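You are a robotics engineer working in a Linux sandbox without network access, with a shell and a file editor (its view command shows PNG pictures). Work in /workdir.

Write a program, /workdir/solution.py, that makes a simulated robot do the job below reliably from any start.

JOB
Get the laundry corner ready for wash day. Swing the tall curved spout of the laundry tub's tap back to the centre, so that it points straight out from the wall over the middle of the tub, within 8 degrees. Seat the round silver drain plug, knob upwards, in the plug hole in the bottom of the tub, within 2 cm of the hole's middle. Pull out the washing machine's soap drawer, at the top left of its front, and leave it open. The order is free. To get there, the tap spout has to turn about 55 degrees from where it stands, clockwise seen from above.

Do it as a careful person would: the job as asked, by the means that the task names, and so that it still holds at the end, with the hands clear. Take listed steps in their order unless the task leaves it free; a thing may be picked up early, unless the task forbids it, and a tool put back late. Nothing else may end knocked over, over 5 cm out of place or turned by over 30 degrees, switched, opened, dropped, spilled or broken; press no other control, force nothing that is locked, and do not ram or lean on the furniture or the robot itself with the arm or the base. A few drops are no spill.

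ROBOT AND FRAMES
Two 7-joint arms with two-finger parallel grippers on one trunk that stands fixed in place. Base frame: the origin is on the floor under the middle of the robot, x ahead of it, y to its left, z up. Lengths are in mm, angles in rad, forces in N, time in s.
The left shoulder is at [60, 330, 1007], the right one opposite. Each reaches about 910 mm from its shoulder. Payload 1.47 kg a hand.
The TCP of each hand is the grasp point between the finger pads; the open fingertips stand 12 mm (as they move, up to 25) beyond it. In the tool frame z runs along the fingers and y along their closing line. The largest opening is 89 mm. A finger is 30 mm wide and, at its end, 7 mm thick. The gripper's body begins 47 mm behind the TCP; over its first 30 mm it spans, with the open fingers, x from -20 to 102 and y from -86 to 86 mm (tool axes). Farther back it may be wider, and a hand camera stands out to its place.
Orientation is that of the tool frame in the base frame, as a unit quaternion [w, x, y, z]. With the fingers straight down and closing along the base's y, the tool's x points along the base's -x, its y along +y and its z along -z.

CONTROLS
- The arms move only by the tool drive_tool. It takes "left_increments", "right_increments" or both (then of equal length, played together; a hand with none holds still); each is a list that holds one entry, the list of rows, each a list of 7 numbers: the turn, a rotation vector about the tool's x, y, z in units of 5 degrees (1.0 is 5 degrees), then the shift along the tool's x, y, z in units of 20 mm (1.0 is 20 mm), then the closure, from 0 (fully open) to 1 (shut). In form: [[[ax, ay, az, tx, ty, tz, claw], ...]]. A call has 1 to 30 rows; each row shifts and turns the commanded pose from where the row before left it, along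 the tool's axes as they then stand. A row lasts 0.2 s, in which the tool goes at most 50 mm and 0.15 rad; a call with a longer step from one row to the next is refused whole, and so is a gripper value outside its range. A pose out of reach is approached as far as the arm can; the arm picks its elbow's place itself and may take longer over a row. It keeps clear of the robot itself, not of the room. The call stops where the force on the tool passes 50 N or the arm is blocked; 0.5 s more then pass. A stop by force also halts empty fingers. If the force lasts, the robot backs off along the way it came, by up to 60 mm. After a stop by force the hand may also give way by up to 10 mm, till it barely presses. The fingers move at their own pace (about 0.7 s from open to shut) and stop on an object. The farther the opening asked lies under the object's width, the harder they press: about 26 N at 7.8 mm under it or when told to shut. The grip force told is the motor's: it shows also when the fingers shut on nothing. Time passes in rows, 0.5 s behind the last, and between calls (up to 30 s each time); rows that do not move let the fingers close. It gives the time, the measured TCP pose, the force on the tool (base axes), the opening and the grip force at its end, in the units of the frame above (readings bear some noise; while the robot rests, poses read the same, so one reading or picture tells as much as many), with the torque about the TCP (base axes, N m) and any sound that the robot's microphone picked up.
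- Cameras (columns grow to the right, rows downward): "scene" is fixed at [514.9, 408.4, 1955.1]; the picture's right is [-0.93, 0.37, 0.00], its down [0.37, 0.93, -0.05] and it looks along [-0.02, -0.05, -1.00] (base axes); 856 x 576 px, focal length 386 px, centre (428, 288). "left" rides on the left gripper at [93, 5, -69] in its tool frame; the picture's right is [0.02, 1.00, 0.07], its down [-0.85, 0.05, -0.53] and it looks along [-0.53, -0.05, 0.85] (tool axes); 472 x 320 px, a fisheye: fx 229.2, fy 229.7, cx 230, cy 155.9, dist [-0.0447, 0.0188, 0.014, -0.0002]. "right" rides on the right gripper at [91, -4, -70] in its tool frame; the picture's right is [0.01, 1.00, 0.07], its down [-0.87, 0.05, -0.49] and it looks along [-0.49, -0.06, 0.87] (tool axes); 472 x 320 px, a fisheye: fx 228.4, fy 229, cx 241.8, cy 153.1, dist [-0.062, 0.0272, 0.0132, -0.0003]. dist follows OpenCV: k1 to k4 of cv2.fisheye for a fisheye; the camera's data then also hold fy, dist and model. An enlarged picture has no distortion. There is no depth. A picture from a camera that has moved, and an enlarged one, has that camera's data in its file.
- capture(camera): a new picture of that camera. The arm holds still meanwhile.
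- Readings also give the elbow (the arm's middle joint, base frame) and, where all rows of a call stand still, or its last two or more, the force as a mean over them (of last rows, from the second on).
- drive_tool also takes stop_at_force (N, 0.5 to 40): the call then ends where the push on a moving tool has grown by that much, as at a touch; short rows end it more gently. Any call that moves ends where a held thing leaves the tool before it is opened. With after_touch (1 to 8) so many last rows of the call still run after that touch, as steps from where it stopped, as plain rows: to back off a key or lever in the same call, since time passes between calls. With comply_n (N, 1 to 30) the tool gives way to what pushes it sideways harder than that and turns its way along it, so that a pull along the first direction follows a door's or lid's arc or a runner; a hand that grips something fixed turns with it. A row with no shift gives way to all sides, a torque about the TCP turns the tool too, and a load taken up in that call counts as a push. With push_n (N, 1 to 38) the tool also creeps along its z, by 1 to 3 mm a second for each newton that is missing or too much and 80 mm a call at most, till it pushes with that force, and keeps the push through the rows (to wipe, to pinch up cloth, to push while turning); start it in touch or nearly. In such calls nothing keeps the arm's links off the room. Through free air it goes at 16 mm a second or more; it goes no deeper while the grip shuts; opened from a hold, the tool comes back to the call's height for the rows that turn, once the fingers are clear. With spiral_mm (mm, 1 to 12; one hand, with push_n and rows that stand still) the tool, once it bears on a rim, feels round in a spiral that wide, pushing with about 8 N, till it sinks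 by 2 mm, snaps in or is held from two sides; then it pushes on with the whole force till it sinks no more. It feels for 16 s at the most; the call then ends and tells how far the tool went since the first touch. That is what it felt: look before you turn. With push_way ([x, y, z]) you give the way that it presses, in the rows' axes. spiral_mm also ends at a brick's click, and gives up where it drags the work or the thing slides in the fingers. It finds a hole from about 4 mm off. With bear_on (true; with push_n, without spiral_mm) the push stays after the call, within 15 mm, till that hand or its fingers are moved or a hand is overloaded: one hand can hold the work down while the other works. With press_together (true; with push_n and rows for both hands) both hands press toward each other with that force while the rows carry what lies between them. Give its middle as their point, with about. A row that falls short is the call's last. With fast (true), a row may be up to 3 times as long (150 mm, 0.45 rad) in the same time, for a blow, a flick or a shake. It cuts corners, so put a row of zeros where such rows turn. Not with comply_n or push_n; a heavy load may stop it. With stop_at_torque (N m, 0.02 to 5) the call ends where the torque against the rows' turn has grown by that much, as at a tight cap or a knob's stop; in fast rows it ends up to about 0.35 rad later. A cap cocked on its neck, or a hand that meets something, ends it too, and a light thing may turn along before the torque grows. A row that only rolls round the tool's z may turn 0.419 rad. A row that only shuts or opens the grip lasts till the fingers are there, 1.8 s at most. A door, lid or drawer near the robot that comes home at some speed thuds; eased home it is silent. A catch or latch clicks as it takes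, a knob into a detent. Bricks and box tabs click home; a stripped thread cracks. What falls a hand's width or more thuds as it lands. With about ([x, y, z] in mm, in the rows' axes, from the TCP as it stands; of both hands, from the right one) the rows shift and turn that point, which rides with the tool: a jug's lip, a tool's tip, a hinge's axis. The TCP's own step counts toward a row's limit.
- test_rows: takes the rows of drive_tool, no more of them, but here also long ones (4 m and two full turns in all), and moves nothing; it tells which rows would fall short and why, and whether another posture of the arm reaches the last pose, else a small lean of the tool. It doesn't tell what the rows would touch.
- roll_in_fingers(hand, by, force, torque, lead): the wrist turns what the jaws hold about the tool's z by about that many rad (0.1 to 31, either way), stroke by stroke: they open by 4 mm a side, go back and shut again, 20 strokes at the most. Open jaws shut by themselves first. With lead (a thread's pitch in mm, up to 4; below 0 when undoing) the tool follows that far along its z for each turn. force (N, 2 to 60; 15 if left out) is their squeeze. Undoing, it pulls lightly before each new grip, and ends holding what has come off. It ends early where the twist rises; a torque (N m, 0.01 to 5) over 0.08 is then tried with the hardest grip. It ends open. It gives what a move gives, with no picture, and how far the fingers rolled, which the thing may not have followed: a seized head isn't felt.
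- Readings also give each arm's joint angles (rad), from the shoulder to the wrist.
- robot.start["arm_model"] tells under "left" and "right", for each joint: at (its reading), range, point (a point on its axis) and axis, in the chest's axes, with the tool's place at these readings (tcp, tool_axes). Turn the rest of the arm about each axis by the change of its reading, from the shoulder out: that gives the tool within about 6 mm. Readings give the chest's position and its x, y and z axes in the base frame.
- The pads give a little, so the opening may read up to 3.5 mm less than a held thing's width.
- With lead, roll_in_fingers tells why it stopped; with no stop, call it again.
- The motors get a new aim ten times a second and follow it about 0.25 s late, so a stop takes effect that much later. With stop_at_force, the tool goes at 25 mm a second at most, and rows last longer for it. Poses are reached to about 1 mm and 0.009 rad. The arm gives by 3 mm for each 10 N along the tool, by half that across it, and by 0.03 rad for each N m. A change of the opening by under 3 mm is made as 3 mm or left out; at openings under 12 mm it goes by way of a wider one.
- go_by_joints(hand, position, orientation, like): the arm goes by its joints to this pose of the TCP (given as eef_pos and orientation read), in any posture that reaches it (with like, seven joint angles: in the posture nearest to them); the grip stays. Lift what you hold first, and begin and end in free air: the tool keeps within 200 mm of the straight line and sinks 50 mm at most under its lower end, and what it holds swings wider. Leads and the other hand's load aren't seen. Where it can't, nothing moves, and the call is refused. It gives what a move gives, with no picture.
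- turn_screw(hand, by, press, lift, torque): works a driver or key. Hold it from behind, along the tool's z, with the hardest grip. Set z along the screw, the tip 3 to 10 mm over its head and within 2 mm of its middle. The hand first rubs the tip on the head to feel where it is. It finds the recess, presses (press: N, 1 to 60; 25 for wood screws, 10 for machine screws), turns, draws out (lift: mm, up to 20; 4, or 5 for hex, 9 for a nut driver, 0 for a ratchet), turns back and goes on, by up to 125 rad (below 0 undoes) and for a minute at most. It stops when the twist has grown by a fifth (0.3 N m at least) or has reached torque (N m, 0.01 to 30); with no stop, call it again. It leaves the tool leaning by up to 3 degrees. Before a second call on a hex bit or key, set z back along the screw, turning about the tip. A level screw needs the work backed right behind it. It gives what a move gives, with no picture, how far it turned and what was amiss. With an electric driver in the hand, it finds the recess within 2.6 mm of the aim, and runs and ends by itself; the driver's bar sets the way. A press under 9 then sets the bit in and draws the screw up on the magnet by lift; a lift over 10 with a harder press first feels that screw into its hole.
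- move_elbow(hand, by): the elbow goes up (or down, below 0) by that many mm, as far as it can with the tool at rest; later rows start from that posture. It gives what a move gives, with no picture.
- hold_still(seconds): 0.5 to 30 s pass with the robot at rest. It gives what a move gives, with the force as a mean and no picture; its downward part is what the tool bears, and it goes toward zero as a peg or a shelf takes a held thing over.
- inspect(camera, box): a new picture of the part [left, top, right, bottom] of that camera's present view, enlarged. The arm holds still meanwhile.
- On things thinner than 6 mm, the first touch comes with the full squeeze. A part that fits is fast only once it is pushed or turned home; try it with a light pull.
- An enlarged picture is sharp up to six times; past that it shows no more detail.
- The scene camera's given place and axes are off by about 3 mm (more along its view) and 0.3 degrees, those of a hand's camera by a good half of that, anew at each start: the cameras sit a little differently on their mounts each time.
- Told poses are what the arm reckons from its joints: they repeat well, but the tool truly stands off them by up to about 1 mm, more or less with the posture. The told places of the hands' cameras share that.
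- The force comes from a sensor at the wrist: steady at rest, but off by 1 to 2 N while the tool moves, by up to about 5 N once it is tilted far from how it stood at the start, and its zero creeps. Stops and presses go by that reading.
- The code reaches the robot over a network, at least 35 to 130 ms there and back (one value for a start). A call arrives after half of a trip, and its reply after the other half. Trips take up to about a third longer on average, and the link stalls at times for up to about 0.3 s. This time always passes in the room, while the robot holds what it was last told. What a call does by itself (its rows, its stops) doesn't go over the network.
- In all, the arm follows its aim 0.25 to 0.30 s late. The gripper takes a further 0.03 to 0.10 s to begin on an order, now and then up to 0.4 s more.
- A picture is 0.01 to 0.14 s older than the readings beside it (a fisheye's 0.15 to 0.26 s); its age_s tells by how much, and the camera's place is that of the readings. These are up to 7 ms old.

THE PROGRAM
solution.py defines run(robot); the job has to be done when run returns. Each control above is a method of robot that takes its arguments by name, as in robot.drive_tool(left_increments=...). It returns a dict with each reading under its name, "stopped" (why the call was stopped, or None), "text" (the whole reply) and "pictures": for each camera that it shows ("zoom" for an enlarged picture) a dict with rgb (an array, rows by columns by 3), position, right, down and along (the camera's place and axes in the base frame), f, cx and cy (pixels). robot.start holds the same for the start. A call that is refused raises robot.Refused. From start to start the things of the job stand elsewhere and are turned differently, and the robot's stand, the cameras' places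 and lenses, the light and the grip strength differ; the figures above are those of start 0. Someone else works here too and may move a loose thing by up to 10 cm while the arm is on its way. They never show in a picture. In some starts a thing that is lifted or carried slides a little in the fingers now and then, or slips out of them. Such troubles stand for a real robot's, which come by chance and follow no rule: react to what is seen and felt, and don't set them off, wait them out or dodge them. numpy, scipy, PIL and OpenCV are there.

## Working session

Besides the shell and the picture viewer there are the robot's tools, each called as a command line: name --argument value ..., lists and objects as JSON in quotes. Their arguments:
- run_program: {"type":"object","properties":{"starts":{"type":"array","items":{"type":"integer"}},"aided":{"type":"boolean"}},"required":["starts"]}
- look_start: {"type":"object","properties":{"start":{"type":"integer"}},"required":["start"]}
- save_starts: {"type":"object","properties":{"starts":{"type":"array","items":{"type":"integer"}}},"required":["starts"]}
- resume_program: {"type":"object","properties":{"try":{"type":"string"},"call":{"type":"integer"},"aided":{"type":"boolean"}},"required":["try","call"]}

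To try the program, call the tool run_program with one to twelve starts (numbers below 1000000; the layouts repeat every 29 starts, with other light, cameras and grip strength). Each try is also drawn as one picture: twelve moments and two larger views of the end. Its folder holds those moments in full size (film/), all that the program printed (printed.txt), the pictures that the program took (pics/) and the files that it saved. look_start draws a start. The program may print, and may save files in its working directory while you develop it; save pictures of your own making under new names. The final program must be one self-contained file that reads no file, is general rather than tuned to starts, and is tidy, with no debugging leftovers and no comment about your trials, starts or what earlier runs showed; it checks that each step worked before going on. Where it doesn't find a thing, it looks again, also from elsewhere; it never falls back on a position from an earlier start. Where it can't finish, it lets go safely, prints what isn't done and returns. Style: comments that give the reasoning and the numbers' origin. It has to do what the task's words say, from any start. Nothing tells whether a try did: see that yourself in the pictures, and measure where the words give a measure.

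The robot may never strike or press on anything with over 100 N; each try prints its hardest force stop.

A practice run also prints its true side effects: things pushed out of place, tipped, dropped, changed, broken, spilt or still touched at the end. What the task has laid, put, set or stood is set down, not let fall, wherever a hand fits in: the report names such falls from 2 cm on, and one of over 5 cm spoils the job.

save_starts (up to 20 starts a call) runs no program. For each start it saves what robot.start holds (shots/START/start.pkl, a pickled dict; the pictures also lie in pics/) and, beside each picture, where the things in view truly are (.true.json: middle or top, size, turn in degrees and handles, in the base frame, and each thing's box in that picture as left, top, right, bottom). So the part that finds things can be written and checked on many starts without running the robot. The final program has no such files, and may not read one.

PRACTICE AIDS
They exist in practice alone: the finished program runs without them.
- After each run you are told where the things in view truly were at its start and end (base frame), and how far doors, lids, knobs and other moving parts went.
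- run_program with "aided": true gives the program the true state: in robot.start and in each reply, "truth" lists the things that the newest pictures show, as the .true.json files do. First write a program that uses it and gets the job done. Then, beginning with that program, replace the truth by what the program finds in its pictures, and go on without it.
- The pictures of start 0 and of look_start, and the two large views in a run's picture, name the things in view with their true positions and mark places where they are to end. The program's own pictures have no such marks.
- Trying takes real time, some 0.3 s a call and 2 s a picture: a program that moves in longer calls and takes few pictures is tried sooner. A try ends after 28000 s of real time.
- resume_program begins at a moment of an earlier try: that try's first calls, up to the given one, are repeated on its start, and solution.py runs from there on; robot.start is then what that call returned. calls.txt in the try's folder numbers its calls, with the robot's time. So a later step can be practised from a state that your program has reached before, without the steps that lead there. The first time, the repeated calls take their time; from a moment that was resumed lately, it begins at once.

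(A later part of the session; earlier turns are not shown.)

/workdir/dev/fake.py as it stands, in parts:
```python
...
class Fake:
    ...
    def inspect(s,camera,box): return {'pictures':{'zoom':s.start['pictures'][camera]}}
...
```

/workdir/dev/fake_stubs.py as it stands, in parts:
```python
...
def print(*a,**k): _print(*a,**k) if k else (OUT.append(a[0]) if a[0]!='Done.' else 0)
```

run_program --starts '[610,700,701,702,703,704,705,706,707,708,709,710]'

```text
start 610: the program ran to its end; ended at 204 s after 119 calls; force stops 0; side effects: none; picture: runs/051_start610/film.png
truly, at the start (base frame, mm): tap spout middle [762.0, 696.0, 1137.0], turned to 55.0 degrees (shut 0.0, open 60.0); plug middle [828.0, -80.0, 870.0], turned 37.0 degrees; laundry tub plug hole top [546.0, 600.0, 557.0], turned -50.0 degrees; washing machine soap drawer middle [712.0, 57.0, 776.0], slid to 26.6 (shut 0.0, open 200.0)
truly, at the end (base frame, mm): tap spout middle [696.0, 723.0, 1137.0], turned to 0.6 degrees (shut 0.0, open 60.0); plug middle [550.0, 601.0, 570.0], turned 69.0 degrees; laundry tub plug hole top [546.0, 600.0, 557.0], turned -50.0 degrees; washing machine soap drawer middle [582.0, -50.0, 776.0], slid to 194.1 (shut 0.0, open 200.0)
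truly, parts that move: tap spout turns from 0 (shut) to 60 (open) degrees: 55 at the start, 0.6 to 55.9 on the way, 0.6 at the end; washing machine soap drawer slides from 0 (shut) to 200 (open) mm: 26.6 at the start, 26.6 to 200 on the way, 194.1 at the end; cold tap turns from 0 (shut) to 85 (open) degrees: 0 at the start, 0 to 0 on the way, 0 at the end; hot tap turns from 0 (shut) to 85 (open) degrees: 0 at the start, 0 to 0 on the way, 0 at the end; washing machine power button slides from 0 (shut) to 2 (open) mm: -0 at the start, -0 to -0 on the way, -0 at the end; washing machine start button slides from 0 (shut) to 2 (open) mm: -0 at the start, -0 to -0 on the way, -0 at the end; washing machine program dial turns from 0 (shut) to 315 (open) degrees: 0 at the start, 0 to 0 on the way, 0 at the end; washing machine door turns from 0 (shut) to 130 (open) degrees: 0 at the start, 0 to 0 on the way, 0 at the end
Done.

start 700: the program ran to its end; ended at 216 s after 124 calls; force stops 0; side effects: none; picture: runs/051_start700/film.png
truly, at the start (base frame, mm): tap spout middle [671.0, 762.0, 1136.0], turned to 55.0 degrees (shut 0.0, open 60.0); plug middle [842.0, -98.0, 870.0], turned 114.0 degrees; laundry tub plug hole top [458.0, 661.0, 556.0], turned -49.0 degrees; washing machine soap drawer middle [657.0, 139.0, 776.0], slid to 0.0 (shut 0.0, open 200.0)
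truly, at the end (base frame, mm): tap spout middle [604.0, 788.0, 1136.0], turned to 0.2 degrees (shut 0.0, open 60.0); plug middle [458.0, 662.0, 570.0], turned 115.0 degrees; laundry tub plug hole top [458.0, 661.0, 556.0], turned -49.0 degrees; washing machine soap drawer middle [511.0, 12.0, 776.0], slid to 194.2 (shut 0.0, open 200.0)
truly, parts that move: tap spout turns from 0 (shut) to 60 (open) degrees: 55 at the start, 0.2 to 55 on the way, 0.2 at the end; washing machine soap drawer slides from 0 (shut) to 200 (open) mm: 0 at the start, 0 to 200 on the way, 194.2 at the end; cold tap turns from 0 (shut) to 85 (open) degrees: 0 at the start, 0 to 0 on the way, 0 at the end; hot tap turns from 0 (shut) to 85 (open) degrees: 0 at the start, 0 to 0 on the way, 0 at the end; washing machine power button slides from 0 (shut) to 2 (open) mm: -0 at the start, -0 to -0 on the way, -0 at the end; washing machine program dial turns from 0 (shut) to 315 (open) degrees: 0 at the start, 0 to 0 on the way, 0 at the end; washing machine start button slides from 0 (shut) to 2 (open) mm: -0 at the start, -0 to -0 on the way, -0 at the end; washing machine door turns from 0 (shut) to 130 (open) degrees: 0 at the start, 0 to 0 on the way, 0 at the end
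Done.

start 701: the program ran to its end; ended at 144 s after 83 calls; force stops 0; side effects: none; picture: runs/051_start701/film.png
truly, at the start (base frame, mm): tap spout middle [635.0, 796.0, 1124.0], turned to 55.0 degrees (shut 0.0, open 60.0); plug middle [645.0, 162.0, 857.0], turned 133.0 degrees; laundry tub plug hole top [431.0, 677.0, 544.0], turned -44.0 degrees; washing machine soap drawer middle [652.0, 151.0, 763.0], slid to 32.1 (shut 0.0, open 200.0)
truly, at the end (base frame, mm): tap spout middle [567.0, 815.0, 1124.0], turned to 1.0 degrees (shut 0.0, open 60.0); plug middle [432.0, 677.0, 557.0], turned 145.0 degrees; laundry tub plug hole top [431.0, 677.0, 544.0], turned -44.0 degrees; washing machine soap drawer middle [539.0, 34.0, 763.0], slid to 194.9 (shut 0.0, open 200.0)
truly, parts that move: tap spout turns from 0 (shut) to 60 (open) degrees: 55 at the start, 1 to 55 on the way, 1 at the end; washing machine soap drawer slides from 0 (shut) to 200 (open) mm: 32.1 at the start, 32.1 to 200 on the way, 194.9 at the end; hot tap turns from 0 (shut) to 85 (open) degrees: 0 at the start, 0 to 0 on the way, 0 at the end; cold tap turns from 0 (shut) to 85 (open) degrees: 0 at the start, 0 to 0 on the way, 0 at the end; washing machine program dial turns from 0 (shut) to 315 (open) degrees: 0 at the start, 0 to 0 on the way, 0 at the end; washing machine power button slides from 0 (shut) to 2 (open) mm: -0 at the start, -0 to -0 on the way, -0 at the end; washing machine door turns from 0 (shut) to 130 (open) degrees: 0 at the start, 0 to 0 on the way, 0 at the end
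Done.

start 702: the program ran to its end; ended at 133 s after 76 calls; force stops 0; side effects: none; picture: runs/051_start702/film.png
truly, at the start (base frame, mm): tap spout middle [745.0, 737.0, 1136.0], turned to 55.0 degrees (shut 0.0, open 60.0); plug middle [827.0, 91.0, 869.0], turned -6.0 degrees; laundry tub plug hole top [529.0, 641.0, 556.0], turned -50.0 degrees; washing machine soap drawer middle [695.0, 97.0, 775.0], slid to 27.3 (shut 0.0, open 200.0); service area breaker middle [-92.0, 560.0, 1434.0], turned to 28.0 degrees (shut -28.0, open 28.0); fuse box cover middle [-148.0, 487.0, 1412.0], turned to -0.0 degrees (shut 0.0, open 100.0)
truly, at the end (base frame, mm): tap spout middle [679.0, 764.0, 1136.0], turned to 1.0 degrees (shut 0.0, open 60.0); plug middle [528.0, 640.0, 569.0], turned 86.0 degrees; laundry tub plug hole top [529.0, 641.0, 556.0], turned -50.0 degrees; washing machine soap drawer middle [567.0, -10.0, 775.0], slid to 194.5 (shut 0.0, open 200.0); service area breaker middle [-92.0, 560.0, 1434.0], turned to 28.0 degrees (shut -28.0, open 28.0); fuse box cover middle [-148.0, 487.0, 1412.0], turned to -0.0 degrees (shut 0.0, open 100.0)
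truly, parts that move: tap spout turns from 0 (shut) to 60 (open) degrees: 55 at the start, 0.9 to 55 on the way, 1 at the end; washing machine soap drawer slides from 0 (shut) to 200 (open) mm: 27.3 at the start, 27.3 to 200 on the way, 194.5 at the end; service area breaker turns from -28 (shut) to 28 (open) degrees: 28 at the start, 28 to 28 on the way, 28 at the end; fuse box cover turns from 0 (shut) to 100 (open) degrees: -0 at the start, -0 to -0 on the way, -0 at the end; cold tap turns from 0 (shut) to 85 (open) degrees: 0 at the start, 0 to 0 on the way, 0 at the end; hot tap turns from 0 (shut) to 85 (open) degrees: 0 at the start, 0 to 0 on the way, 0 at the end; washing machine program dial turns from 0 (shut) to 315 (open) degrees: 0 at the start, 0 to 0 on the way, 0 at the end; washing machine door turns from 0 (shut) to 130 (open) degrees: 0 at the start, 0 to 0 on the way, 0 at the end
Done.

start 703: the program ran to its end; ended at 143 s after 88 calls; force stops 0; side effects: none; picture: runs/051_start703/film.png
truly, at the start (base frame, mm): tap spout middle [644.0, 803.0, 1128.0], turned to 55.0 degrees (shut 0.0, open 60.0); plug middle [720.0, 215.0, 861.0], turned -67.0 degrees; laundry tub plug hole top [437.0, 690.0, 548.0], turned -46.0 degrees; washing machine soap drawer middle [644.0, 159.0, 767.0], slid to 30.0 (shut 0.0, open 200.0); fuse box cover middle [-226.0, 483.0, 1404.0], turned to -0.0 degrees (shut 0.0, open 100.0)
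truly, at the end (base frame, mm): tap spout middle [576.0, 825.0, 1128.0], turned to 0.0 degrees (shut 0.0, open 60.0); plug middle [439.0, 689.0, 561.0], turned -7.0 degrees; laundry tub plug hole top [437.0, 690.0, 548.0], turned -46.0 degrees; washing machine soap drawer middle [526.0, 45.0, 767.0], slid to 194.1 (shut 0.0, open 200.0); fuse box cover middle [-226.0, 483.0, 1404.0], turned to -0.0 degrees (shut 0.0, open 100.0)
truly, parts that move: tap spout turns from 0 (shut) to 60 (open) degrees: 55 at the start, 0 to 55.2 on the way, 0 at the end; washing machine soap drawer slides from 0 (shut) to 200 (open) mm: 30 at the start, 28.7 to 200 on the way, 194.1 at the end; fuse box cover turns from 0 (shut) to 100 (open) degrees: -0 at the start, -0 to -0 on the way, -0 at the end; cold tap turns from 0 (shut) to 85 (open) degrees: 0 at the start, 0 to 0 on the way, 0 at the end; hot tap turns from 0 (shut) to 85 (open) degrees: 0 at the start, 0 to 0 on the way, 0 at the end; washing machine program dial turns from 0 (shut) to 315 (open) degrees: 0 at the start, 0 to 0 on the way, 0 at the end; washing machine power button slides from 0 (shut) to 2 (open) mm: -0 at the start, -0 to -0 on the way, -0 at the end; washing machine door turns from 0 (shut) to 130 (open) degrees: 0 at the start, 0 to 0 on the way, 0 at the end
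Done.

start 704: the program ran to its end; ended at 146 s after 90 calls; force stops 0; side effects: none; picture: runs/051_start704/film.png
truly, at the start (base frame, mm): tap spout middle [600.0, 829.0, 1139.0], turned to 55.0 degrees (shut 0.0, open 60.0); plug middle [772.0, 425.0, 872.0], turned 68.0 degrees; laundry tub plug hole top [402.0, 701.0, 559.0], turned -41.0 degrees; washing machine soap drawer middle [649.0, 188.0, 778.0], slid to 29.4 (shut 0.0, open 200.0)
truly, at the end (base frame, mm): tap spout middle [531.0, 846.0, 1139.0], turned to 0.6 degrees (shut 0.0, open 60.0); plug middle [403.0, 702.0, 572.0], turned 69.0 degrees; laundry tub plug hole top [402.0, 701.0, 559.0], turned -41.0 degrees; washing machine soap drawer middle [541.0, 65.0, 778.0], slid to 194.1 (shut 0.0, open 200.0)
truly, parts that move: tap spout turns from 0 (shut) to 60 (open) degrees: 55 at the start, 0.6 to 55 on the way, 0.6 at the end; washing machine soap drawer slides from 0 (shut) to 200 (open) mm: 29.4 at the start, 29.1 to 200 on the way, 194.1 at the end; cold tap turns from 0 (shut) to 85 (open) degrees: 0 at the start, 0 to 0 on the way, 0 at the end; hot tap turns from 0 (shut) to 85 (open) degrees: 0 at the start, 0 to 0 on the way, 0 at the end; washing machine program dial turns from 0 (shut) to 315 (open) degrees: 0 at the start, 0 to 0 on the way, 0 at the end; washing machine power button slides from 0 (shut) to 2 (open) mm: -0 at the start, -0 to -0 on the way, -0 at the end; washing machine door turns from 0 (shut) to 130 (open) degrees: 0 at the start, 0 to 0 on the way, 0 at the end
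Done.

start 705: the program ran to its end; ended at 145 s after 89 calls; force stops 0; side effects: none; picture: runs/051_start705/film.png
truly, at the start (base frame, mm): tap spout middle [701.0, 775.0, 1127.0], turned to 55.0 degrees (shut 0.0, open 60.0); plug middle [787.0, 221.0, 861.0], turned -77.0 degrees; laundry tub plug hole top [495.0, 659.0, 547.0], turned -45.0 degrees; washing machine soap drawer middle [710.0, 134.0, 767.0], slid to 26.9 (shut 0.0, open 200.0); fuse box cover middle [-166.0, 445.0, 1404.0], turned to -0.0 degrees (shut 0.0, open 100.0)
truly, at the end (base frame, mm): tap spout middle [631.0, 797.0, 1127.0], turned to -0.7 degrees (shut 0.0, open 60.0); plug middle [491.0, 661.0, 561.0], turned -72.0 degrees; laundry tub plug hole top [495.0, 659.0, 547.0], turned -45.0 degrees; washing machine soap drawer middle [591.0, 15.0, 767.0], slid to 194.6 (shut 0.0, open 200.0); fuse box cover middle [-166.0, 445.0, 1404.0], turned to -0.0 degrees (shut 0.0, open 100.0)
truly, parts that move: tap spout turns from 0 (shut) to 60 (open) degrees: 55 at the start, -0.7 to 55 on the way, -0.7 at the end; washing machine soap drawer slides from 0 (shut) to 200 (open) mm: 26.9 at the start, 26.9 to 200 on the way, 194.6 at the end; fuse box cover turns from 0 (shut) to 100 (open) degrees: -0 at the start, -0 to -0 on the way, -0 at the end; hot tap turns from 0 (shut) to 85 (open) degrees: 0 at the start, 0 to 0 on the way, 0 at the end; cold tap turns from 0 (shut) to 85 (open) degrees: 0 at the start, 0 to 0 on the way, 0 at the end; washing machine program dial turns from 0 (shut) to 315 (open) degrees: 0 at the start, 0 to 0 on the way, 0 at the end; washing machine power button slides from 0 (shut) to 2 (open) mm: -0 at the start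, -0 to -0 on the way, -0 at the end; washing machine door turns from 0 (shut) to 130 (open) degrees: 0 at the start, 0 to 0 on the way, 0 at the end
Done.

start 706: the program ran to its end; ended at 146 s after 87 calls; force stops 0; side effects: none; picture: runs/051_start706/film.png
truly, at the start (base frame, mm): tap spout middle [542.0, 868.0, 1135.0], turned to 55.0 degrees (shut 0.0, open 60.0); plug middle [773.0, 279.0, 869.0], turned 57.0 degrees; laundry tub plug hole top [352.0, 729.0, 555.0], turned -38.0 degrees; washing machine soap drawer middle [622.0, 225.0, 775.0], slid to 37.3 (shut 0.0, open 200.0)
truly, at the end (base frame, mm): tap spout middle [472.0, 881.0, 1135.0], turned to 0.4 degrees (shut 0.0, open 60.0); plug middle [355.0, 731.0, 569.0], turned 114.0 degrees; laundry tub plug hole top [352.0, 729.0, 555.0], turned -38.0 degrees; washing machine soap drawer middle [525.0, 102.0, 775.0], slid to 193.4 (shut 0.0, open 200.0)
truly, parts that move: tap spout turns from 0 (shut) to 60 (open) degrees: 55 at the start, 0.4 to 55.4 on the way, 0.4 at the end; washing machine soap drawer slides from 0 (shut) to 200 (open) mm: 37.3 at the start, 37.3 to 200 on the way, 193.4 at the end; cold tap turns from 0 (shut) to 85 (open) degrees: 0 at the start, 0 to 0 on the way, 0 at the end; hot tap turns from 0 (shut) to 85 (open) degrees: 0 at the start, 0 to 0 on the way, 0 at the end; washing machine program dial turns from 0 (shut) to 315 (open) degrees: 0 at the start, 0 to 0 on the way, 0 at the end; washing machine power button slides from 0 (shut) to 2 (open) mm: -0 at the start, -0 to -0 on the way, -0 at the end; washing machine start button slides from 0 (shut) to 2 (open) mm: -0 at the start, -0 to -0 on the way, -0 at the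 end; washer water valve turns from 0 (shut) to 90 (open) degrees: 0 at the start, 0 to 0 on the way, 0 at the end
Done.

start 707: the program ran to its end; ended at 139 s after 80 calls; force stops 0; side effects: none; picture: runs/051_start707/film.png
truly, at the start (base frame, mm): tap spout middle [614.0, 836.0, 1137.0], turned to 55.0 degrees (shut 0.0, open 60.0); plug middle [650.0, 284.0, 870.0], turned 156.0 degrees; laundry tub plug hole top [419.0, 704.0, 557.0], turned -40.0 degrees; washing machine soap drawer middle [695.0, 218.0, 777.0], slid to 0.0 (shut 0.0, open 200.0); service area breaker middle [-179.0, 517.0, 1436.0], turned to 28.0 degrees (shut -28.0, open 28.0); fuse box cover middle [-221.0, 435.0, 1414.0], turned to -0.0 degrees (shut 0.0, open 100.0)
truly, at the end (base frame, mm): tap spout middle [544.0, 852.0, 1137.0], turned to -0.3 degrees (shut 0.0, open 60.0); plug middle [421.0, 707.0, 571.0], turned 165.0 degrees; laundry tub plug hole top [419.0, 704.0, 557.0], turned -40.0 degrees; washing machine soap drawer middle [569.0, 70.0, 777.0], slid to 194.3 (shut 0.0, open 200.0); service area breaker middle [-179.0, 517.0, 1436.0], turned to 28.0 degrees (shut -28.0, open 28.0)
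truly, parts that move: tap spout turns from 0 (shut) to 60 (open) degrees: 55 at the start, -0.3 to 56.2 on the way, -0.3 at the end; washing machine soap drawer slides from 0 (shut) to 200 (open) mm: 0 at the start, 0 to 200 on the way, 194.3 at the end; service area breaker turns from -28 (shut) to 28 (open) degrees: 28 at the start, 28 to 28 on the way, 28 at the end; fuse box cover turns from 0 (shut) to 100 (open) degrees: -0 at the start, -0 to -0 on the way, -0 at the end; cold tap turns from 0 (shut) to 85 (open) degrees: 0 at the start, 0 to 0 on the way, 0 at the end; hot tap turns from 0 (shut) to 85 (open) degrees: 0 at the start, 0 to 0 on the way, 0 at the end; washing machine program dial turns from 0 (shut) to 315 (open) degrees: 0 at the start, 0 to 0 on the way, 0 at the end; washing machine power button slides from 0 (shut) to 2 (open) mm: -0 at the start, -0 to -0 on the way, -0 at the end
Done.

start 708: the program ran to its end; ended at 168 s after 98 calls; force stops 0; side effects: none; picture: runs/051_start708/film.png
truly, at the start (base frame, mm): tap spout middle [468.0, 875.0, 1121.0], turned to 55.0 degrees (shut 0.0, open 60.0); plug middle [830.0, 82.0, 854.0], turned -46.0 degrees; laundry tub plug hole top [275.0, 739.0, 541.0], turned -39.0 degrees; washing machine soap drawer middle [561.0, 260.0, 760.0], slid to 0.0 (shut 0.0, open 200.0)
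truly, at the end (base frame, mm): tap spout middle [397.0, 890.0, 1121.0], turned to 0.2 degrees (shut 0.0, open 60.0); plug middle [275.0, 736.0, 554.0], turned -6.0 degrees; laundry tub plug hole top [275.0, 739.0, 541.0], turned -39.0 degrees; washing machine soap drawer middle [439.0, 109.0, 760.0], slid to 194.4 (shut 0.0, open 200.0)
truly, parts that move: tap spout turns from 0 (shut) to 60 (open) degrees: 55 at the start, 0.2 to 55 on the way, 0.2 at the end; washing machine soap drawer slides from 0 (shut) to 200 (open) mm: 0 at the start, 0 to 200 on the way, 194.4 at the end; hot tap turns from 0 (shut) to 85 (open) degrees: 0 at the start, 0 to 0 on the way, 0 at the end; cold tap turns from 0 (shut) to 85 (open) degrees: 0 at the start, 0 to 0 on the way, 0 at the end; washing machine program dial turns from 0 (shut) to 315 (open) degrees: 0 at the start, 0 to 0 on the way, 0 at the end; washing machine door turns from 0 (shut) to 130 (open) degrees: 0 at the start, 0 to 0 on the way, 0 at the end
Done.

start 709: the program ran to its end; ended at 150 s after 83 calls; force stops 0; side effects: none; picture: runs/051_start709/film.png
truly, at the start (base frame, mm): tap spout middle [621.0, 799.0, 1127.0], turned to 55.0 degrees (shut 0.0, open 60.0); plug middle [720.0, 191.0, 860.0], turned 17.0 degrees; laundry tub plug hole top [415.0, 683.0, 547.0], turned -45.0 degrees; washing machine soap drawer middle [634.0, 158.0, 767.0], slid to 26.4 (shut 0.0, open 200.0)
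truly, at the end (base frame, mm): tap spout middle [553.0, 820.0, 1127.0], turned to 0.6 degrees (shut 0.0, open 60.0); plug middle [417.0, 680.0, 561.0], turned 36.0 degrees; laundry tub plug hole top [415.0, 683.0, 547.0], turned -45.0 degrees; washing machine soap drawer middle [516.0, 39.0, 767.0], slid to 193.8 (shut 0.0, open 200.0)
truly, parts that move: tap spout turns from 0 (shut) to 60 (open) degrees: 55 at the start, 0.6 to 55 on the way, 0.6 at the end; washing machine soap drawer slides from 0 (shut) to 200 (open) mm: 26.4 at the start, 25.7 to 200 on the way, 193.8 at the end; cold tap turns from 0 (shut) to 85 (open) degrees: 0 at the start, 0 to 0 on the way, 0 at the end; hot tap turns from 0 (shut) to 85 (open) degrees: 0 at the start, 0 to 0 on the way, 0 at the end; washing machine program dial turns from 0 (shut) to 315 (open) degrees: 0 at the start, 0 to 0 on the way, 0 at the end; washing machine power button slides from 0 (shut) to 2 (open) mm: -0 at the start, -0 to -0 on the way, -0 at the end; washing machine door turns from 0 (shut) to 130 (open) degrees: 0 at the start, 0 to 0 on the way, 0 at the end
Done.

start 710: the program ran to its end; ended at 142 s after 85 calls; force stops 0; side effects: none; picture: runs/051_start710/film.png
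truly, at the start (base frame, mm): tap spout middle [585.0, 837.0, 1133.0], turned to 55.0 degrees (shut 0.0, open 60.0); plug middle [798.0, 216.0, 866.0], turned -127.0 degrees; laundry tub plug hole top [387.0, 708.0, 553.0], turned -41.0 degrees; washing machine soap drawer middle [639.0, 200.0, 772.0], slid to 25.1 (shut 0.0, open 200.0)
truly, at the end (base frame, mm): tap spout middle [515.0, 855.0, 1133.0], turned to -0.3 degrees (shut 0.0, open 60.0); plug middle [387.0, 711.0, 566.0], turned -141.0 degrees; laundry tub plug hole top [387.0, 708.0, 553.0], turned -41.0 degrees; washing machine soap drawer middle [527.0, 72.0, 772.0], slid to 194.8 (shut 0.0, open 200.0)
truly, parts that move: tap spout turns from 0 (shut) to 60 (open) degrees: 55 at the start, -0.3 to 55.8 on the way, -0.3 at the end; washing machine soap drawer slides from 0 (shut) to 200 (open) mm: 25.1 at the start, 24.4 to 200 on the way, 194.8 at the end; cold tap turns from 0 (shut) to 85 (open) degrees: 0 at the start, 0 to 0 on the way, 0 at the end; hot tap turns from 0 (shut) to 85 (open) degrees: 0 at the start, 0 to 0 on the way, 0 at the end; washing machine program dial turns from 0 (shut) to 315 (open) degrees: 0 at the start, 0 to 0 on the way, 0 at the end; washing machine power button slides from 0 (shut) to 2 (open) mm: -0 at the start, -0 to -0 on the way, -0 at the end; washing machine start button slides from 0 (shut) to 2 (open) mm: -0 at the start, -0 to -0 on the way, -0 at the end; washing machine door turns from 0 (shut) to 130 (open) degrees: 0 at the start, 0 to 0 on the way, 0 at the end
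Done.
```

run_program --starts '[711,712,713,714,715,716,717,718,719,720,721,722]'

```text
start 711: the program ran to its end; ended at 187 s after 108 calls; force stops 0; side effects: none; picture: runs/052_start711/film.png
truly, at the start (base frame, mm): tap spout middle [786.0, 670.0, 1132.0], turned to 55.0 degrees (shut 0.0, open 60.0); plug middle [815.0, -13.0, 865.0], turned -155.0 degrees; laundry tub plug hole top [569.0, 576.0, 552.0], turned -51.0 degrees; washing machine soap drawer middle [722.0, 26.0, 771.0], slid to 35.4 (shut 0.0, open 200.0)
truly, at the end (base frame, mm): tap spout middle [722.0, 697.0, 1132.0], turned to 1.5 degrees (shut 0.0, open 60.0); plug middle [576.0, 575.0, 565.0], turned -145.0 degrees; laundry tub plug hole top [569.0, 576.0, 552.0], turned -51.0 degrees; washing machine soap drawer middle [599.0, -74.0, 771.0], slid to 194.4 (shut 0.0, open 200.0)
truly, parts that move: tap spout turns from 0 (shut) to 60 (open) degrees: 55 at the start, 1.5 to 55.9 on the way, 1.5 at the end; washing machine soap drawer slides from 0 (shut) to 200 (open) mm: 35.4 at the start, 35.4 to 200 on the way, 194.4 at the end; cold tap turns from 0 (shut) to 85 (open) degrees: 0 at the start, 0 to 0 on the way, 0 at the end; hot tap turns from 0 (shut) to 85 (open) degrees: 0 at the start, 0 to 0 on the way, 0 at the end; washing machine program dial turns from 0 (shut) to 315 (open) degrees: 0 at the start, 0 to 0 on the way, 0 at the end; washing machine door turns from 0 (shut) to 130 (open) degrees: 0 at the start, 0 to 0 on the way, 0 at the end; washing machine power button slides from 0 (shut) to 2 (open) mm: -0 at the start, -0 to -0 on the way, -0 at the end
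Done.

start 712: the program ran to its end; ended at 235 s after 136 calls; force stops 0; side effects: none; picture: runs/052_start712/film.png
truly, at the start (base frame, mm): tap spout middle [977.0, 135.0, 1137.0], turned to 55.0 degrees (shut 0.0, open 60.0); plug middle [657.0, -311.0, 870.0], turned 97.0 degrees; laundry tub plug hole top [752.0, 206.0, 557.0], turned -92.0 degrees; washing machine soap drawer middle [544.0, -312.0, 776.0], slid to 0.0 (shut 0.0, open 200.0)
truly, at the end (base frame, mm): tap spout middle [946.0, 200.0, 1137.0], turned to 0.4 degrees (shut 0.0, open 60.0); plug middle [750.0, 206.0, 571.0], turned 108.0 degrees; laundry tub plug hole top [752.0, 206.0, 557.0], turned -92.0 degrees; washing machine soap drawer middle [349.0, -306.0, 776.0], slid to 194.6 (shut 0.0, open 200.0)
truly, parts that move: tap spout turns from 0 (shut) to 60 (open) degrees: 55 at the start, 0.4 to 55 on the way, 0.4 at the end; washing machine soap drawer slides from 0 (shut) to 200 (open) mm: 0 at the start, 0 to 200 on the way, 194.6 at the end; washing machine program dial turns from 0 (shut) to 315 (open) degrees: 0 at the start, 0 to 0 on the way, 0 at the end; hot tap turns from 0 (shut) to 85 (open) degrees: 0 at the start, 0 to 0 on the way, 0 at the end; cold tap turns from 0 (shut) to 85 (open) degrees: 0 at the start, 0 to 0 on the way, 0 at the end; washing machine door turns from 0 (shut) to 130 (open) degrees: 0 at the start, 0 to 0 on the way, 0 at the end
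Done.

start 713: the program ran to its end; ended at 183 s after 110 calls; force stops 0; side effects: none; picture: runs/052_start713/film.png
truly, at the start (base frame, mm): tap spout middle [675.0, 791.0, 1121.0], turned to 55.0 degrees (shut 0.0, open 60.0); plug middle [847.0, 65.0, 855.0], turned 31.0 degrees; laundry tub plug hole top [457.0, 701.0, 541.0], turned -52.0 degrees; washing machine soap drawer middle [606.0, 151.0, 761.0], slid to 30.1 (shut 0.0, open 200.0); fuse box cover middle [-224.0, 566.0, 1398.0], turned to -0.0 degrees (shut 0.0, open 100.0)
truly, at the end (base frame, mm): tap spout middle [610.0, 820.0, 1121.0], turned to 0.5 degrees (shut 0.0, open 60.0); plug middle [457.0, 701.0, 555.0], turned 70.0 degrees; laundry tub plug hole top [457.0, 701.0, 541.0], turned -52.0 degrees; washing machine soap drawer middle [477.0, 50.0, 761.0], slid to 194.3 (shut 0.0, open 200.0); fuse box cover middle [-224.0, 566.0, 1398.0], turned to -0.0 degrees (shut 0.0, open 100.0)
truly, parts that move: tap spout turns from 0 (shut) to 60 (open) degrees: 55 at the start, 0.5 to 55 on the way, 0.5 at the end; washing machine soap drawer slides from 0 (shut) to 200 (open) mm: 30.1 at the start, 30.1 to 200 on the way, 194.3 at the end; fuse box cover turns from 0 (shut) to 100 (open) degrees: -0 at the start, -0 to -0 on the way, -0 at the end; cold tap turns from 0 (shut) to 85 (open) degrees: 0 at the start, 0 to 0 on the way, 0 at the end; hot tap turns from 0 (shut) to 85 (open) degrees: 0 at the start, 0 to 0 on the way, 0 at the end; washing machine power button slides from 0 (shut) to 2 (open) mm: -0 at the start, -0 to -0 on the way, -0 at the end; washing machine start button slides from 0 (shut) to 2 (open) mm: -0 at the start, -0 to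 -0 on the way, -0 at the end; washing machine program dial turns from 0 (shut) to 315 (open) degrees: 0 at the start, 0 to 0 on the way, 0 at the end
Done.

start 714: the program ran to its end; ended at 212 s after 125 calls; force stops 0; side effects: none; picture: runs/052_start714/film.png
truly, at the start (base frame, mm): tap spout middle [975.0, 227.0, 1123.0], turned to 55.0 degrees (shut 0.0, open 60.0); plug middle [624.0, -417.0, 856.0], turned -41.0 degrees; laundry tub plug hole top [745.0, 279.0, 543.0], turned -87.0 degrees; washing machine soap drawer middle [549.0, -256.0, 762.0], slid to 32.1 (shut 0.0, open 200.0)
truly, at the end (base frame, mm): tap spout middle [939.0, 288.0, 1123.0], turned to 0.8 degrees (shut 0.0, open 60.0); plug middle [746.0, 278.0, 556.0], turned -55.0 degrees; laundry tub plug hole top [745.0, 279.0, 543.0], turned -87.0 degrees; washing machine soap drawer middle [387.0, -265.0, 762.0], slid to 193.8 (shut 0.0, open 200.0)
truly, parts that move: tap spout turns from 0 (shut) to 60 (open) degrees: 55 at the start, 0.8 to 55.2 on the way, 0.8 at the end; washing machine soap drawer slides from 0 (shut) to 200 (open) mm: 32.1 at the start, 32 to 200 on the way, 193.8 at the end; hot tap turns from 0 (shut) to 85 (open) degrees: 0 at the start, 0 to 0 on the way, 0 at the end; cold tap turns from 0 (shut) to 85 (open) degrees: 0 at the start, 0 to 0 on the way, 0 at the end; washing machine program dial turns from 0 (shut) to 315 (open) degrees: 0 at the start, 0 to 0 on the way, 0 at the end; washing machine door turns from 0 (shut) to 130 (open) degrees: 0 at the start, 0 to 0 on the way, 0 at the end
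Done.

start 715: the program ran to its end; ended at 141 s after 82 calls; force stops 0; side effects: none; picture: runs/052_start715/film.png
truly, at the start (base frame, mm): tap spout middle [693.0, 731.0, 1127.0], turned to 55.0 degrees (shut 0.0, open 60.0); plug middle [582.0, 141.0, 860.0], turned -157.0 degrees; laundry tub plug hole top [477.0, 635.0, 547.0], turned -50.0 degrees; washing machine soap drawer middle [635.0, 86.0, 766.0], slid to 36.3 (shut 0.0, open 200.0); fuse box cover middle [-200.0, 483.0, 1403.0], turned to -0.0 degrees (shut 0.0, open 100.0)
truly, at the end (base frame, mm): tap spout middle [627.0, 759.0, 1127.0], turned to -0.0 degrees (shut 0.0, open 60.0); plug middle [479.0, 637.0, 560.0], turned -141.0 degrees; laundry tub plug hole top [477.0, 635.0, 547.0], turned -50.0 degrees; washing machine soap drawer middle [513.0, -15.0, 766.0], slid to 194.4 (shut 0.0, open 200.0); fuse box cover middle [-200.0, 483.0, 1403.0], turned to -0.0 degrees (shut 0.0, open 100.0)
truly, parts that move: tap spout turns from 0 (shut) to 60 (open) degrees: 55 at the start, -0 to 55.3 on the way, -0 at the end; washing machine soap drawer slides from 0 (shut) to 200 (open) mm: 36.3 at the start, 36.3 to 200 on the way, 194.4 at the end; fuse box cover turns from 0 (shut) to 100 (open) degrees: -0 at the start, -0 to -0 on the way, -0 at the end; hot tap turns from 0 (shut) to 85 (open) degrees: 0 at the start, 0 to 0 on the way, 0 at the end; cold tap turns from 0 (shut) to 85 (open) degrees: 0 at the start, 0 to 0 on the way, 0 at the end; washing machine program dial turns from 0 (shut) to 315 (open) degrees: 0 at the start, 0 to 0 on the way, 0 at the end; washing machine door turns from 0 (shut) to 130 (open) degrees: 0 at the start, 0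 to 0 on the way, 0 at the end; washing machine power button slides from 0 (shut) to 2 (open) mm: -0 at the start, -0 to -0 on the way, -0 at the end
Done.

start 716: the program ran to its end; ended at 142 s after 86 calls; force stops 0; side effects: none; picture: runs/052_start716/film.png
truly, at the start (base frame, mm): tap spout middle [573.0, 850.0, 1124.0], turned to 55.0 degrees (shut 0.0, open 60.0); plug middle [602.0, 226.0, 858.0], turned -138.0 degrees; laundry tub plug hole top [378.0, 717.0, 544.0], turned -40.0 degrees; washing machine soap drawer middle [637.0, 209.0, 764.0], slid to 30.7 (shut 0.0, open 200.0)
truly, at the end (base frame, mm): tap spout middle [502.0, 866.0, 1124.0], turned to -0.3 degrees (shut 0.0, open 60.0); plug middle [380.0, 721.0, 558.0], turned -157.0 degrees; laundry tub plug hole top [378.0, 717.0, 544.0], turned -40.0 degrees; washing machine soap drawer middle [532.0, 84.0, 764.0], slid to 194.5 (shut 0.0, open 200.0)
truly, parts that move: tap spout turns from 0 (shut) to 60 (open) degrees: 55 at the start, -0.3 to 55.3 on the way, -0.3 at the end; washing machine soap drawer slides from 0 (shut) to 200 (open) mm: 30.7 at the start, 30.4 to 200 on the way, 194.5 at the end; cold tap turns from 0 (shut) to 85 (open) degrees: 0 at the start, 0 to 0 on the way, 0 at the end; hot tap turns from 0 (shut) to 85 (open) degrees: 0 at the start, 0 to 0 on the way, 0 at the end; washing machine program dial turns from 0 (shut) to 315 (open) degrees: 0 at the start, 0 to 0 on the way, 0 at the end; washing machine power button slides from 0 (shut) to 2 (open) mm: -0 at the start, -0 to -0 on the way, -0 at the end; washing machine door turns from 0 (shut) to 130 (open) degrees: 0 at the start, 0 to 0 on the way, 0 at the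 end
Done.

start 717: the program ran to its end; ended at 414 s after 300 calls; force stops 0; side effects: tub drain plug on the floor; tub drain plug was dropped, not set down; picture: runs/052_start717/film.png
truly, at the start (base frame, mm): tap spout middle [722.0, 739.0, 1121.0], turned to 55.0 degrees (shut 0.0, open 60.0); plug middle [759.0, 183.0, 854.0], turned 158.0 degrees; laundry tub plug hole top [509.0, 636.0, 541.0], turned -48.0 degrees; washing machine soap drawer middle [715.0, 117.0, 760.0], slid to 0.0 (shut 0.0, open 200.0); fuse box cover middle [-162.0, 460.0, 1397.0], turned to -0.0 degrees (shut 0.0, open 100.0)
truly, at the end (base frame, mm): tap spout middle [654.0, 765.0, 1121.0], turned to -0.3 degrees (shut 0.0, open 60.0); plug middle [658.0, 338.0, 4.0], turned 123.0 degrees; laundry tub plug hole top [509.0, 636.0, 541.0], turned -48.0 degrees; washing machine soap drawer middle [569.0, -12.0, 760.0], slid to 194.2 (shut 0.0, open 200.0); fuse box cover middle [-162.0, 460.0, 1397.0], turned to -0.0 degrees (shut 0.0, open 100.0)
truly, parts that move: tap spout turns from 0 (shut) to 60 (open) degrees: 55 at the start, -0.3 to 55 on the way, -0.3 at the end; washing machine soap drawer slides from 0 (shut) to 200 (open) mm: 0 at the start, 0 to 200 on the way, 194.2 at the end; fuse box cover turns from 0 (shut) to 100 (open) degrees: -0 at the start, -0 to -0 on the way, -0 at the end; hot tap turns from 0 (shut) to 85 (open) degrees: 0 at the start, 0 to 0 on the way, 0 at the end; cold tap turns from 0 (shut) to 85 (open) degrees: 0 at the start, 0 to 0 on the way, 0 at the end; washing machine program dial turns from 0 (shut) to 315 (open) degrees: 0 at the start, 0 to 0 on the way, 0 at the end; washing machine door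 turns from 0 (shut) to 130 (open) degrees: 0 at the start, 0 to 0 on the way, 0 at the end
Setback: the plug slipped out of the fingers.
Setback: no upright plug is to be seen on the machine or in the tub.
Setback: no upright plug is to be seen on the machine or in the tub.
Setback: no upright plug is to be seen on the machine or in the tub.
Setback: no upright plug is to be seen on the machine or in the tub.
Setback: no upright plug is to be seen on the machine or in the tub.
Setback: no upright plug is to be seen on the machine or in the tub.
Setback: no upright plug is to be seen on the machine or in the tub.
Setback: no upright plug is to be seen on the machine or in the tub.
Setback: no upright plug is to be seen on the machine or in the tub.
Not done: seating the plug (no upright plug is to be seen on the machine or in the tub).

start 718: the program ran to its end; ended at 146 s after 81 calls; force stops 0; side effects: none; picture: runs/052_start718/film.png
truly, at the start (base frame, mm): tap spout middle [709.0, 735.0, 1139.0], turned to 55.0 degrees (shut 0.0, open 60.0); plug middle [709.0, 103.0, 872.0], turned 155.0 degrees; laundry tub plug hole top [495.0, 635.0, 559.0], turned -49.0 degrees; washing machine soap drawer middle [672.0, 96.0, 778.0], slid to 25.2 (shut 0.0, open 200.0)
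truly, at the end (base frame, mm): tap spout middle [643.0, 760.0, 1139.0], turned to 1.1 degrees (shut 0.0, open 60.0); plug middle [498.0, 635.0, 572.0], turned 170.0 degrees; laundry tub plug hole top [495.0, 635.0, 559.0], turned -49.0 degrees; washing machine soap drawer middle [544.0, -14.0, 778.0], slid to 194.2 (shut 0.0, open 200.0)
truly, parts that move: tap spout turns from 0 (shut) to 60 (open) degrees: 55 at the start, 1.1 to 55.2 on the way, 1.1 at the end; washing machine soap drawer slides from 0 (shut) to 200 (open) mm: 25.2 at the start, 24.1 to 200 on the way, 194.2 at the end; cold tap turns from 0 (shut) to 85 (open) degrees: 0 at the start, 0 to 0 on the way, 0 at the end; hot tap turns from 0 (shut) to 85 (open) degrees: 0 at the start, 0 to 0 on the way, 0 at the end; washing machine program dial turns from 0 (shut) to 315 (open) degrees: 0 at the start, 0 to 0 on the way, 0 at the end; washing machine power button slides from 0 (shut) to 2 (open) mm: -0 at the start, -0 to -0 on the way, -0 at the end; washing machine door turns from 0 (shut) to 130 (open) degrees: 0 at the start, 0 to 0 on the way, 0 at the end
Done.

start 719: the program ran to its end; ended at 144 s after 80 calls; force stops 0; side effects: none; picture: runs/052_start719/film.png
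truly, at the start (base frame, mm): tap spout middle [645.0, 768.0, 1135.0], turned to 55.0 degrees (shut 0.0, open 60.0); plug middle [632.0, 159.0, 868.0], turned 115.0 degrees; laundry tub plug hole top [429.0, 674.0, 555.0], turned -51.0 degrees; washing machine soap drawer middle [611.0, 147.0, 775.0], slid to 0.0 (shut 0.0, open 200.0)
truly, at the end (base frame, mm): tap spout middle [579.0, 796.0, 1135.0], turned to 0.5 degrees (shut 0.0, open 60.0); plug middle [429.0, 673.0, 569.0], turned 135.0 degrees; laundry tub plug hole top [429.0, 674.0, 555.0], turned -51.0 degrees; washing machine soap drawer middle [461.0, 24.0, 775.0], slid to 193.7 (shut 0.0, open 200.0)
truly, parts that move: tap spout turns from 0 (shut) to 60 (open) degrees: 55 at the start, 0.5 to 55 on the way, 0.5 at the end; washing machine soap drawer slides from 0 (shut) to 200 (open) mm: 0 at the start, 0 to 200 on the way, 193.7 at the end; hot tap turns from 0 (shut) to 85 (open) degrees: 0 at the start, 0 to 0 on the way, 0 at the end; cold tap turns from 0 (shut) to 85 (open) degrees: 0 at the start, 0 to 0 on the way, 0 at the end; washing machine program dial turns from 0 (shut) to 315 (open) degrees: 0 at the start, 0 to 0 on the way, 0 at the end; washing machine door turns from 0 (shut) to 130 (open) degrees: 0 at the start, 0 to 0 on the way, 0 at the end; washing machine power button slides from 0 (shut) to 2 (open) mm: -0 at the start, -0 to -0 on the way, -0 at the end
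Done.

start 720: the program ran to its end; ended at 136 s after 82 calls; force stops 0; side effects: none; picture: runs/052_start720/film.png
truly, at the start (base frame, mm): tap spout middle [615.0, 810.0, 1134.0], turned to 55.0 degrees (shut 0.0, open 60.0); plug middle [797.0, 432.0, 867.0], turned 28.0 degrees; laundry tub plug hole top [411.0, 692.0, 554.0], turned -44.0 degrees; washing machine soap drawer middle [653.0, 189.0, 773.0], slid to 0.0 (shut 0.0, open 200.0)
truly, at the end (base frame, mm): tap spout middle [546.0, 830.0, 1134.0], turned to 0.5 degrees (shut 0.0, open 60.0); plug middle [413.0, 693.0, 567.0], turned 25.0 degrees; laundry tub plug hole top [411.0, 692.0, 554.0], turned -44.0 degrees; washing machine soap drawer middle [518.0, 49.0, 773.0], slid to 194.3 (shut 0.0, open 200.0)
truly, parts that move: tap spout turns from 0 (shut) to 60 (open) degrees: 55 at the start, 0.5 to 55.3 on the way, 0.5 at the end; washing machine soap drawer slides from 0 (shut) to 200 (open) mm: 0 at the start, 0 to 200 on the way, 194.3 at the end; cold tap turns from 0 (shut) to 85 (open) degrees: 0 at the start, 0 to 0 on the way, 0 at the end; hot tap turns from 0 (shut) to 85 (open) degrees: 0 at the start, 0 to 0 on the way, 0 at the end; washing machine program dial turns from 0 (shut) to 315 (open) degrees: 0 at the start, 0 to 0 on the way, 0 at the end; washing machine power button slides from 0 (shut) to 2 (open) mm: -0 at the start, -0 to -0 on the way, -0 at the end; washing machine door turns from 0 (shut) to 130 (open) degrees: 0 at the start, 0 to 0 on the way, 0 at the end
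Done.

start 721: the program ran to its end; ended at 151 s after 88 calls; force stops 0; side effects: none; picture: runs/052_start721/film.png
truly, at the start (base frame, mm): tap spout middle [652.0, 758.0, 1122.0], turned to 55.0 degrees (shut 0.0, open 60.0); plug middle [774.0, -6.0, 855.0], turned -55.0 degrees; laundry tub plug hole top [446.0, 642.0, 542.0], turned -45.0 degrees; washing machine soap drawer middle [660.0, 114.0, 761.0], slid to 30.5 (shut 0.0, open 200.0); service area breaker middle [-164.0, 505.0, 1420.0], turned to 28.0 degrees (shut -28.0, open 28.0); fuse box cover middle [-214.0, 427.0, 1399.0], turned to -0.0 degrees (shut 0.0, open 100.0)
truly, at the end (base frame, mm): tap spout middle [583.0, 780.0, 1122.0], turned to 0.1 degrees (shut 0.0, open 60.0); plug middle [445.0, 643.0, 555.0], turned -72.0 degrees; laundry tub plug hole top [446.0, 642.0, 542.0], turned -45.0 degrees; washing machine soap drawer middle [544.0, -1.0, 761.0], slid to 194.1 (shut 0.0, open 200.0); service area breaker middle [-164.0, 505.0, 1420.0], turned to 28.0 degrees (shut -28.0, open 28.0)
truly, parts that move: tap spout turns from 0 (shut) to 60 (open) degrees: 55 at the start, 0.1 to 55 on the way, 0.1 at the end; washing machine soap drawer slides from 0 (shut) to 200 (open) mm: 30.5 at the start, 30.5 to 200 on the way, 194.1 at the end; service area breaker turns from -28 (shut) to 28 (open) degrees: 28 at the start, 28 to 28 on the way, 28 at the end; fuse box cover turns from 0 (shut) to 100 (open) degrees: -0 at the start, -0 to -0 on the way, -0 at the end; hot tap turns from 0 (shut) to 85 (open) degrees: 0 at the start, 0 to 0 on the way, 0 at the end; cold tap turns from 0 (shut) to 85 (open) degrees: 0 at the start, 0 to 0 on the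 way, 0 at the end; washing machine program dial turns from 0 (shut) to 315 (open) degrees: 0 at the start, 0 to 0 on the way, 0 at the end; washing machine power button slides from 0 (shut) to 2 (open) mm: -0 at the start, -0 to -0 on the way, -0 at the end
Done.

start 722: the program ran to its end; ended at 139 s after 85 calls; force stops 0; side effects: none; picture: runs/052_start722/film.png
truly, at the start (base frame, mm): tap spout middle [611.0, 849.0, 1128.0], turned to 55.0 degrees (shut 0.0, open 60.0); plug middle [839.0, 80.0, 862.0], turned -7.0 degrees; laundry tub plug hole top [420.0, 710.0, 548.0], turned -38.0 degrees; washing machine soap drawer middle [690.0, 205.0, 768.0], slid to 37.5 (shut 0.0, open 200.0); service area breaker middle [-170.0, 503.0, 1427.0], turned to 28.0 degrees (shut -28.0, open 28.0); fuse box cover middle [-210.0, 420.0, 1405.0], turned to -0.0 degrees (shut 0.0, open 100.0)
truly, at the end (base frame, mm): tap spout middle [541.0, 863.0, 1128.0], turned to 0.2 degrees (shut 0.0, open 60.0); plug middle [417.0, 709.0, 562.0], turned 5.0 degrees; laundry tub plug hole top [420.0, 710.0, 548.0], turned -38.0 degrees; washing machine soap drawer middle [592.0, 82.0, 768.0], slid to 194.1 (shut 0.0, open 200.0); service area breaker middle [-170.0, 503.0, 1427.0], turned to 28.0 degrees (shut -28.0, open 28.0)
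truly, parts that move: tap spout turns from 0 (shut) to 60 (open) degrees: 55 at the start, 0.2 to 55.1 on the way, 0.2 at the end; washing machine soap drawer slides from 0 (shut) to 200 (open) mm: 37.5 at the start, 37.5 to 200 on the way, 194.1 at the end; service area breaker turns from -28 (shut) to 28 (open) degrees: 28 at the start, 28 to 28 on the way, 28 at the end; fuse box cover turns from 0 (shut) to 100 (open) degrees: -0 at the start, -0 to -0 on the way, -0 at the end; hot tap turns from 0 (shut) to 85 (open) degrees: 0 at the start, 0 to 0 on the way, 0 at the end; cold tap turns from 0 (shut) to 85 (open) degrees: 0 at the start, 0 to 0 on the way, 0 at the end; washing machine program dial turns from 0 (shut) to 315 (open) degrees: 0 at the start, 0 to 0 on the way, 0 at the end; washing machine start button slides from 0 (shut) to 2 (open) mm: -0 at the start, -0 to -0 on the way, -0 at the end
Done.
```

```bash
cd /workdir && sed -n 1,45p runs/052_start717/calls.txt | cut -c1-220; ls runs/052_start717/pics | head -20
```

```text
1 4.4 s go_by_joints
2 6.5 s go_by_joints
3 8.1 s go_by_joints
4 9.5 s go_by_joints
5 10.8 s go_by_joints
6 12.2 s go_by_joints
7 12.2 s inspect
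8 15.5 s go_by_joints
9 15.6 s inspect
10 18.5 s go_by_joints
11 18.5 s inspect
12 22.4 s go_by_joints
13 23.7 s go_by_joints
14 25.7 s go_by_joints
15 25.8 s inspect
16 27.9 s drive_tool
17 27.9 s inspect
18 29.1 s drive_tool
19 32.9 s drive_tool
20 33.6 s drive_tool
21 35.0 s drive_tool
22 36.4 s drive_tool
23 38.1 s drive_tool
24 38.9 s drive_tool
25 40.4 s drive_tool
26 43.8 s drive_tool
27 45.3 s drive_tool
28 47.0 s go_by_joints
29 49.1 s go_by_joints
30 50.3 s go_by_joints
31 50.4 s inspect
32 50.5 s inspect
33 52.7 s go_by_joints
34 53.8 s go_by_joints
35 54.9 s go_by_joints
36 56.0 s go_by_joints
37 57.1 s go_by_joints
38 58.8 s go_by_joints
39 58.9 s inspect
40 61.3 s go_by_joints
41 62.8 s go_by_joints
42 64.2 s go_by_joints
43 65.4 s go_by_joints
44 67.2 s go_by_joints
45 68.3 s go_by_joints
000_left.json
000_left.png
000_right.json
000_right.png
000_scene.json
000_scene.png
009_zoom.json
009_zoom.png
011_zoom.json
011_zoom.png
014_zoom.json
014_zoom.png
019_zoom.json
019_zoom.png
021_zoom.json
021_zoom.png
039_zoom.json
039_zoom.png
040_zoom.json
040_zoom.png
```

View /workdir/runs/052_start717/film.png

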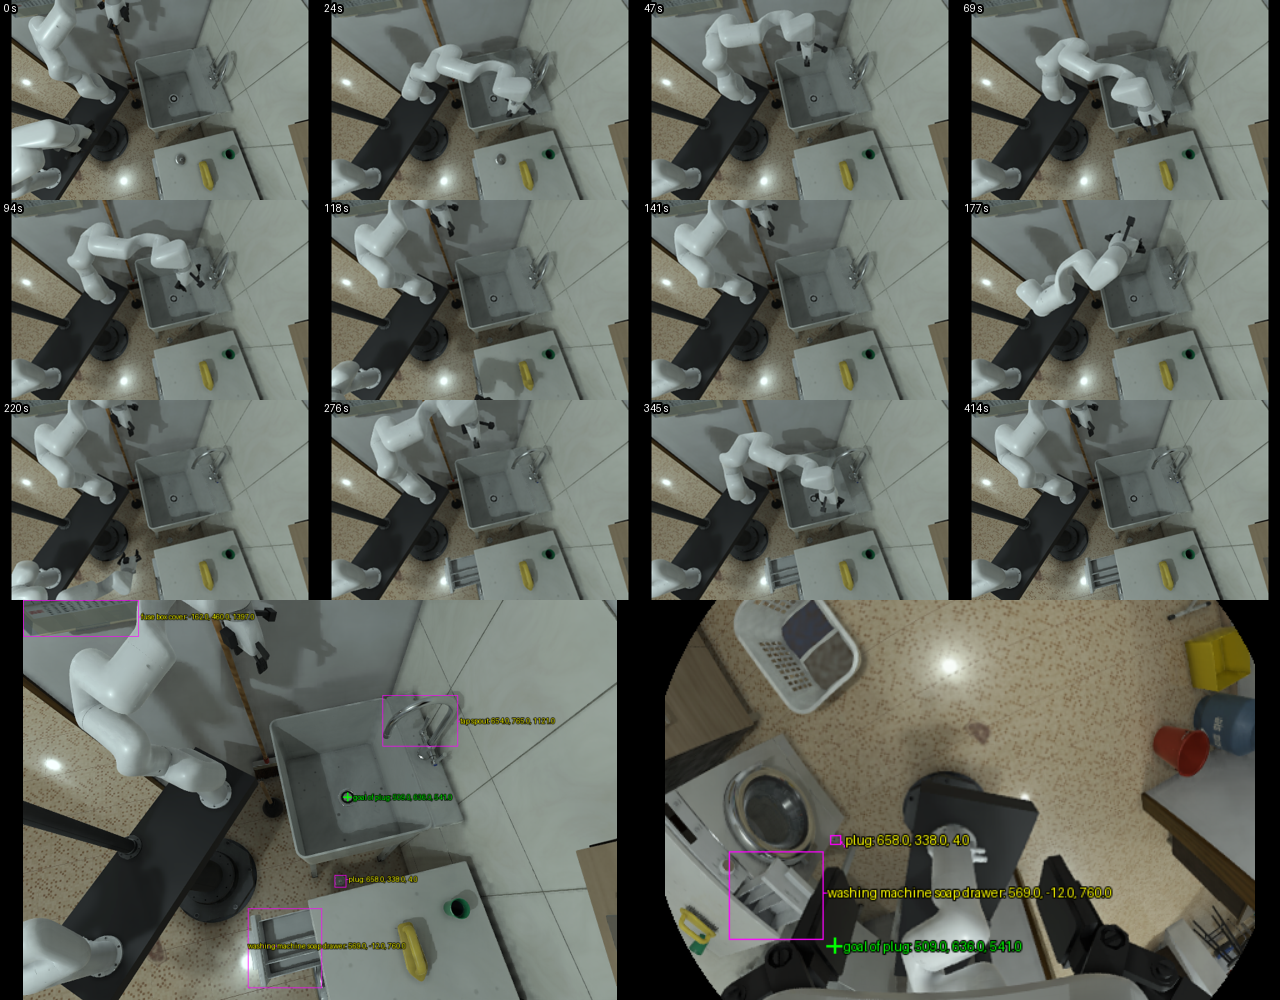

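```bash
cd /workdir && cp dev/final_e.py solution.py && cat >> solution.py <<'EOF'


def run(robot):
    s = robot.start
    print(s.get('text'))
    from PIL import Image
    z = robot.inspect(camera='left', box=[130, 90, 350, 260])['pictures']['zoom']['rgb']
    Image.fromarray(z).save('held717.png')
EOF
```

```text
(no output)
```

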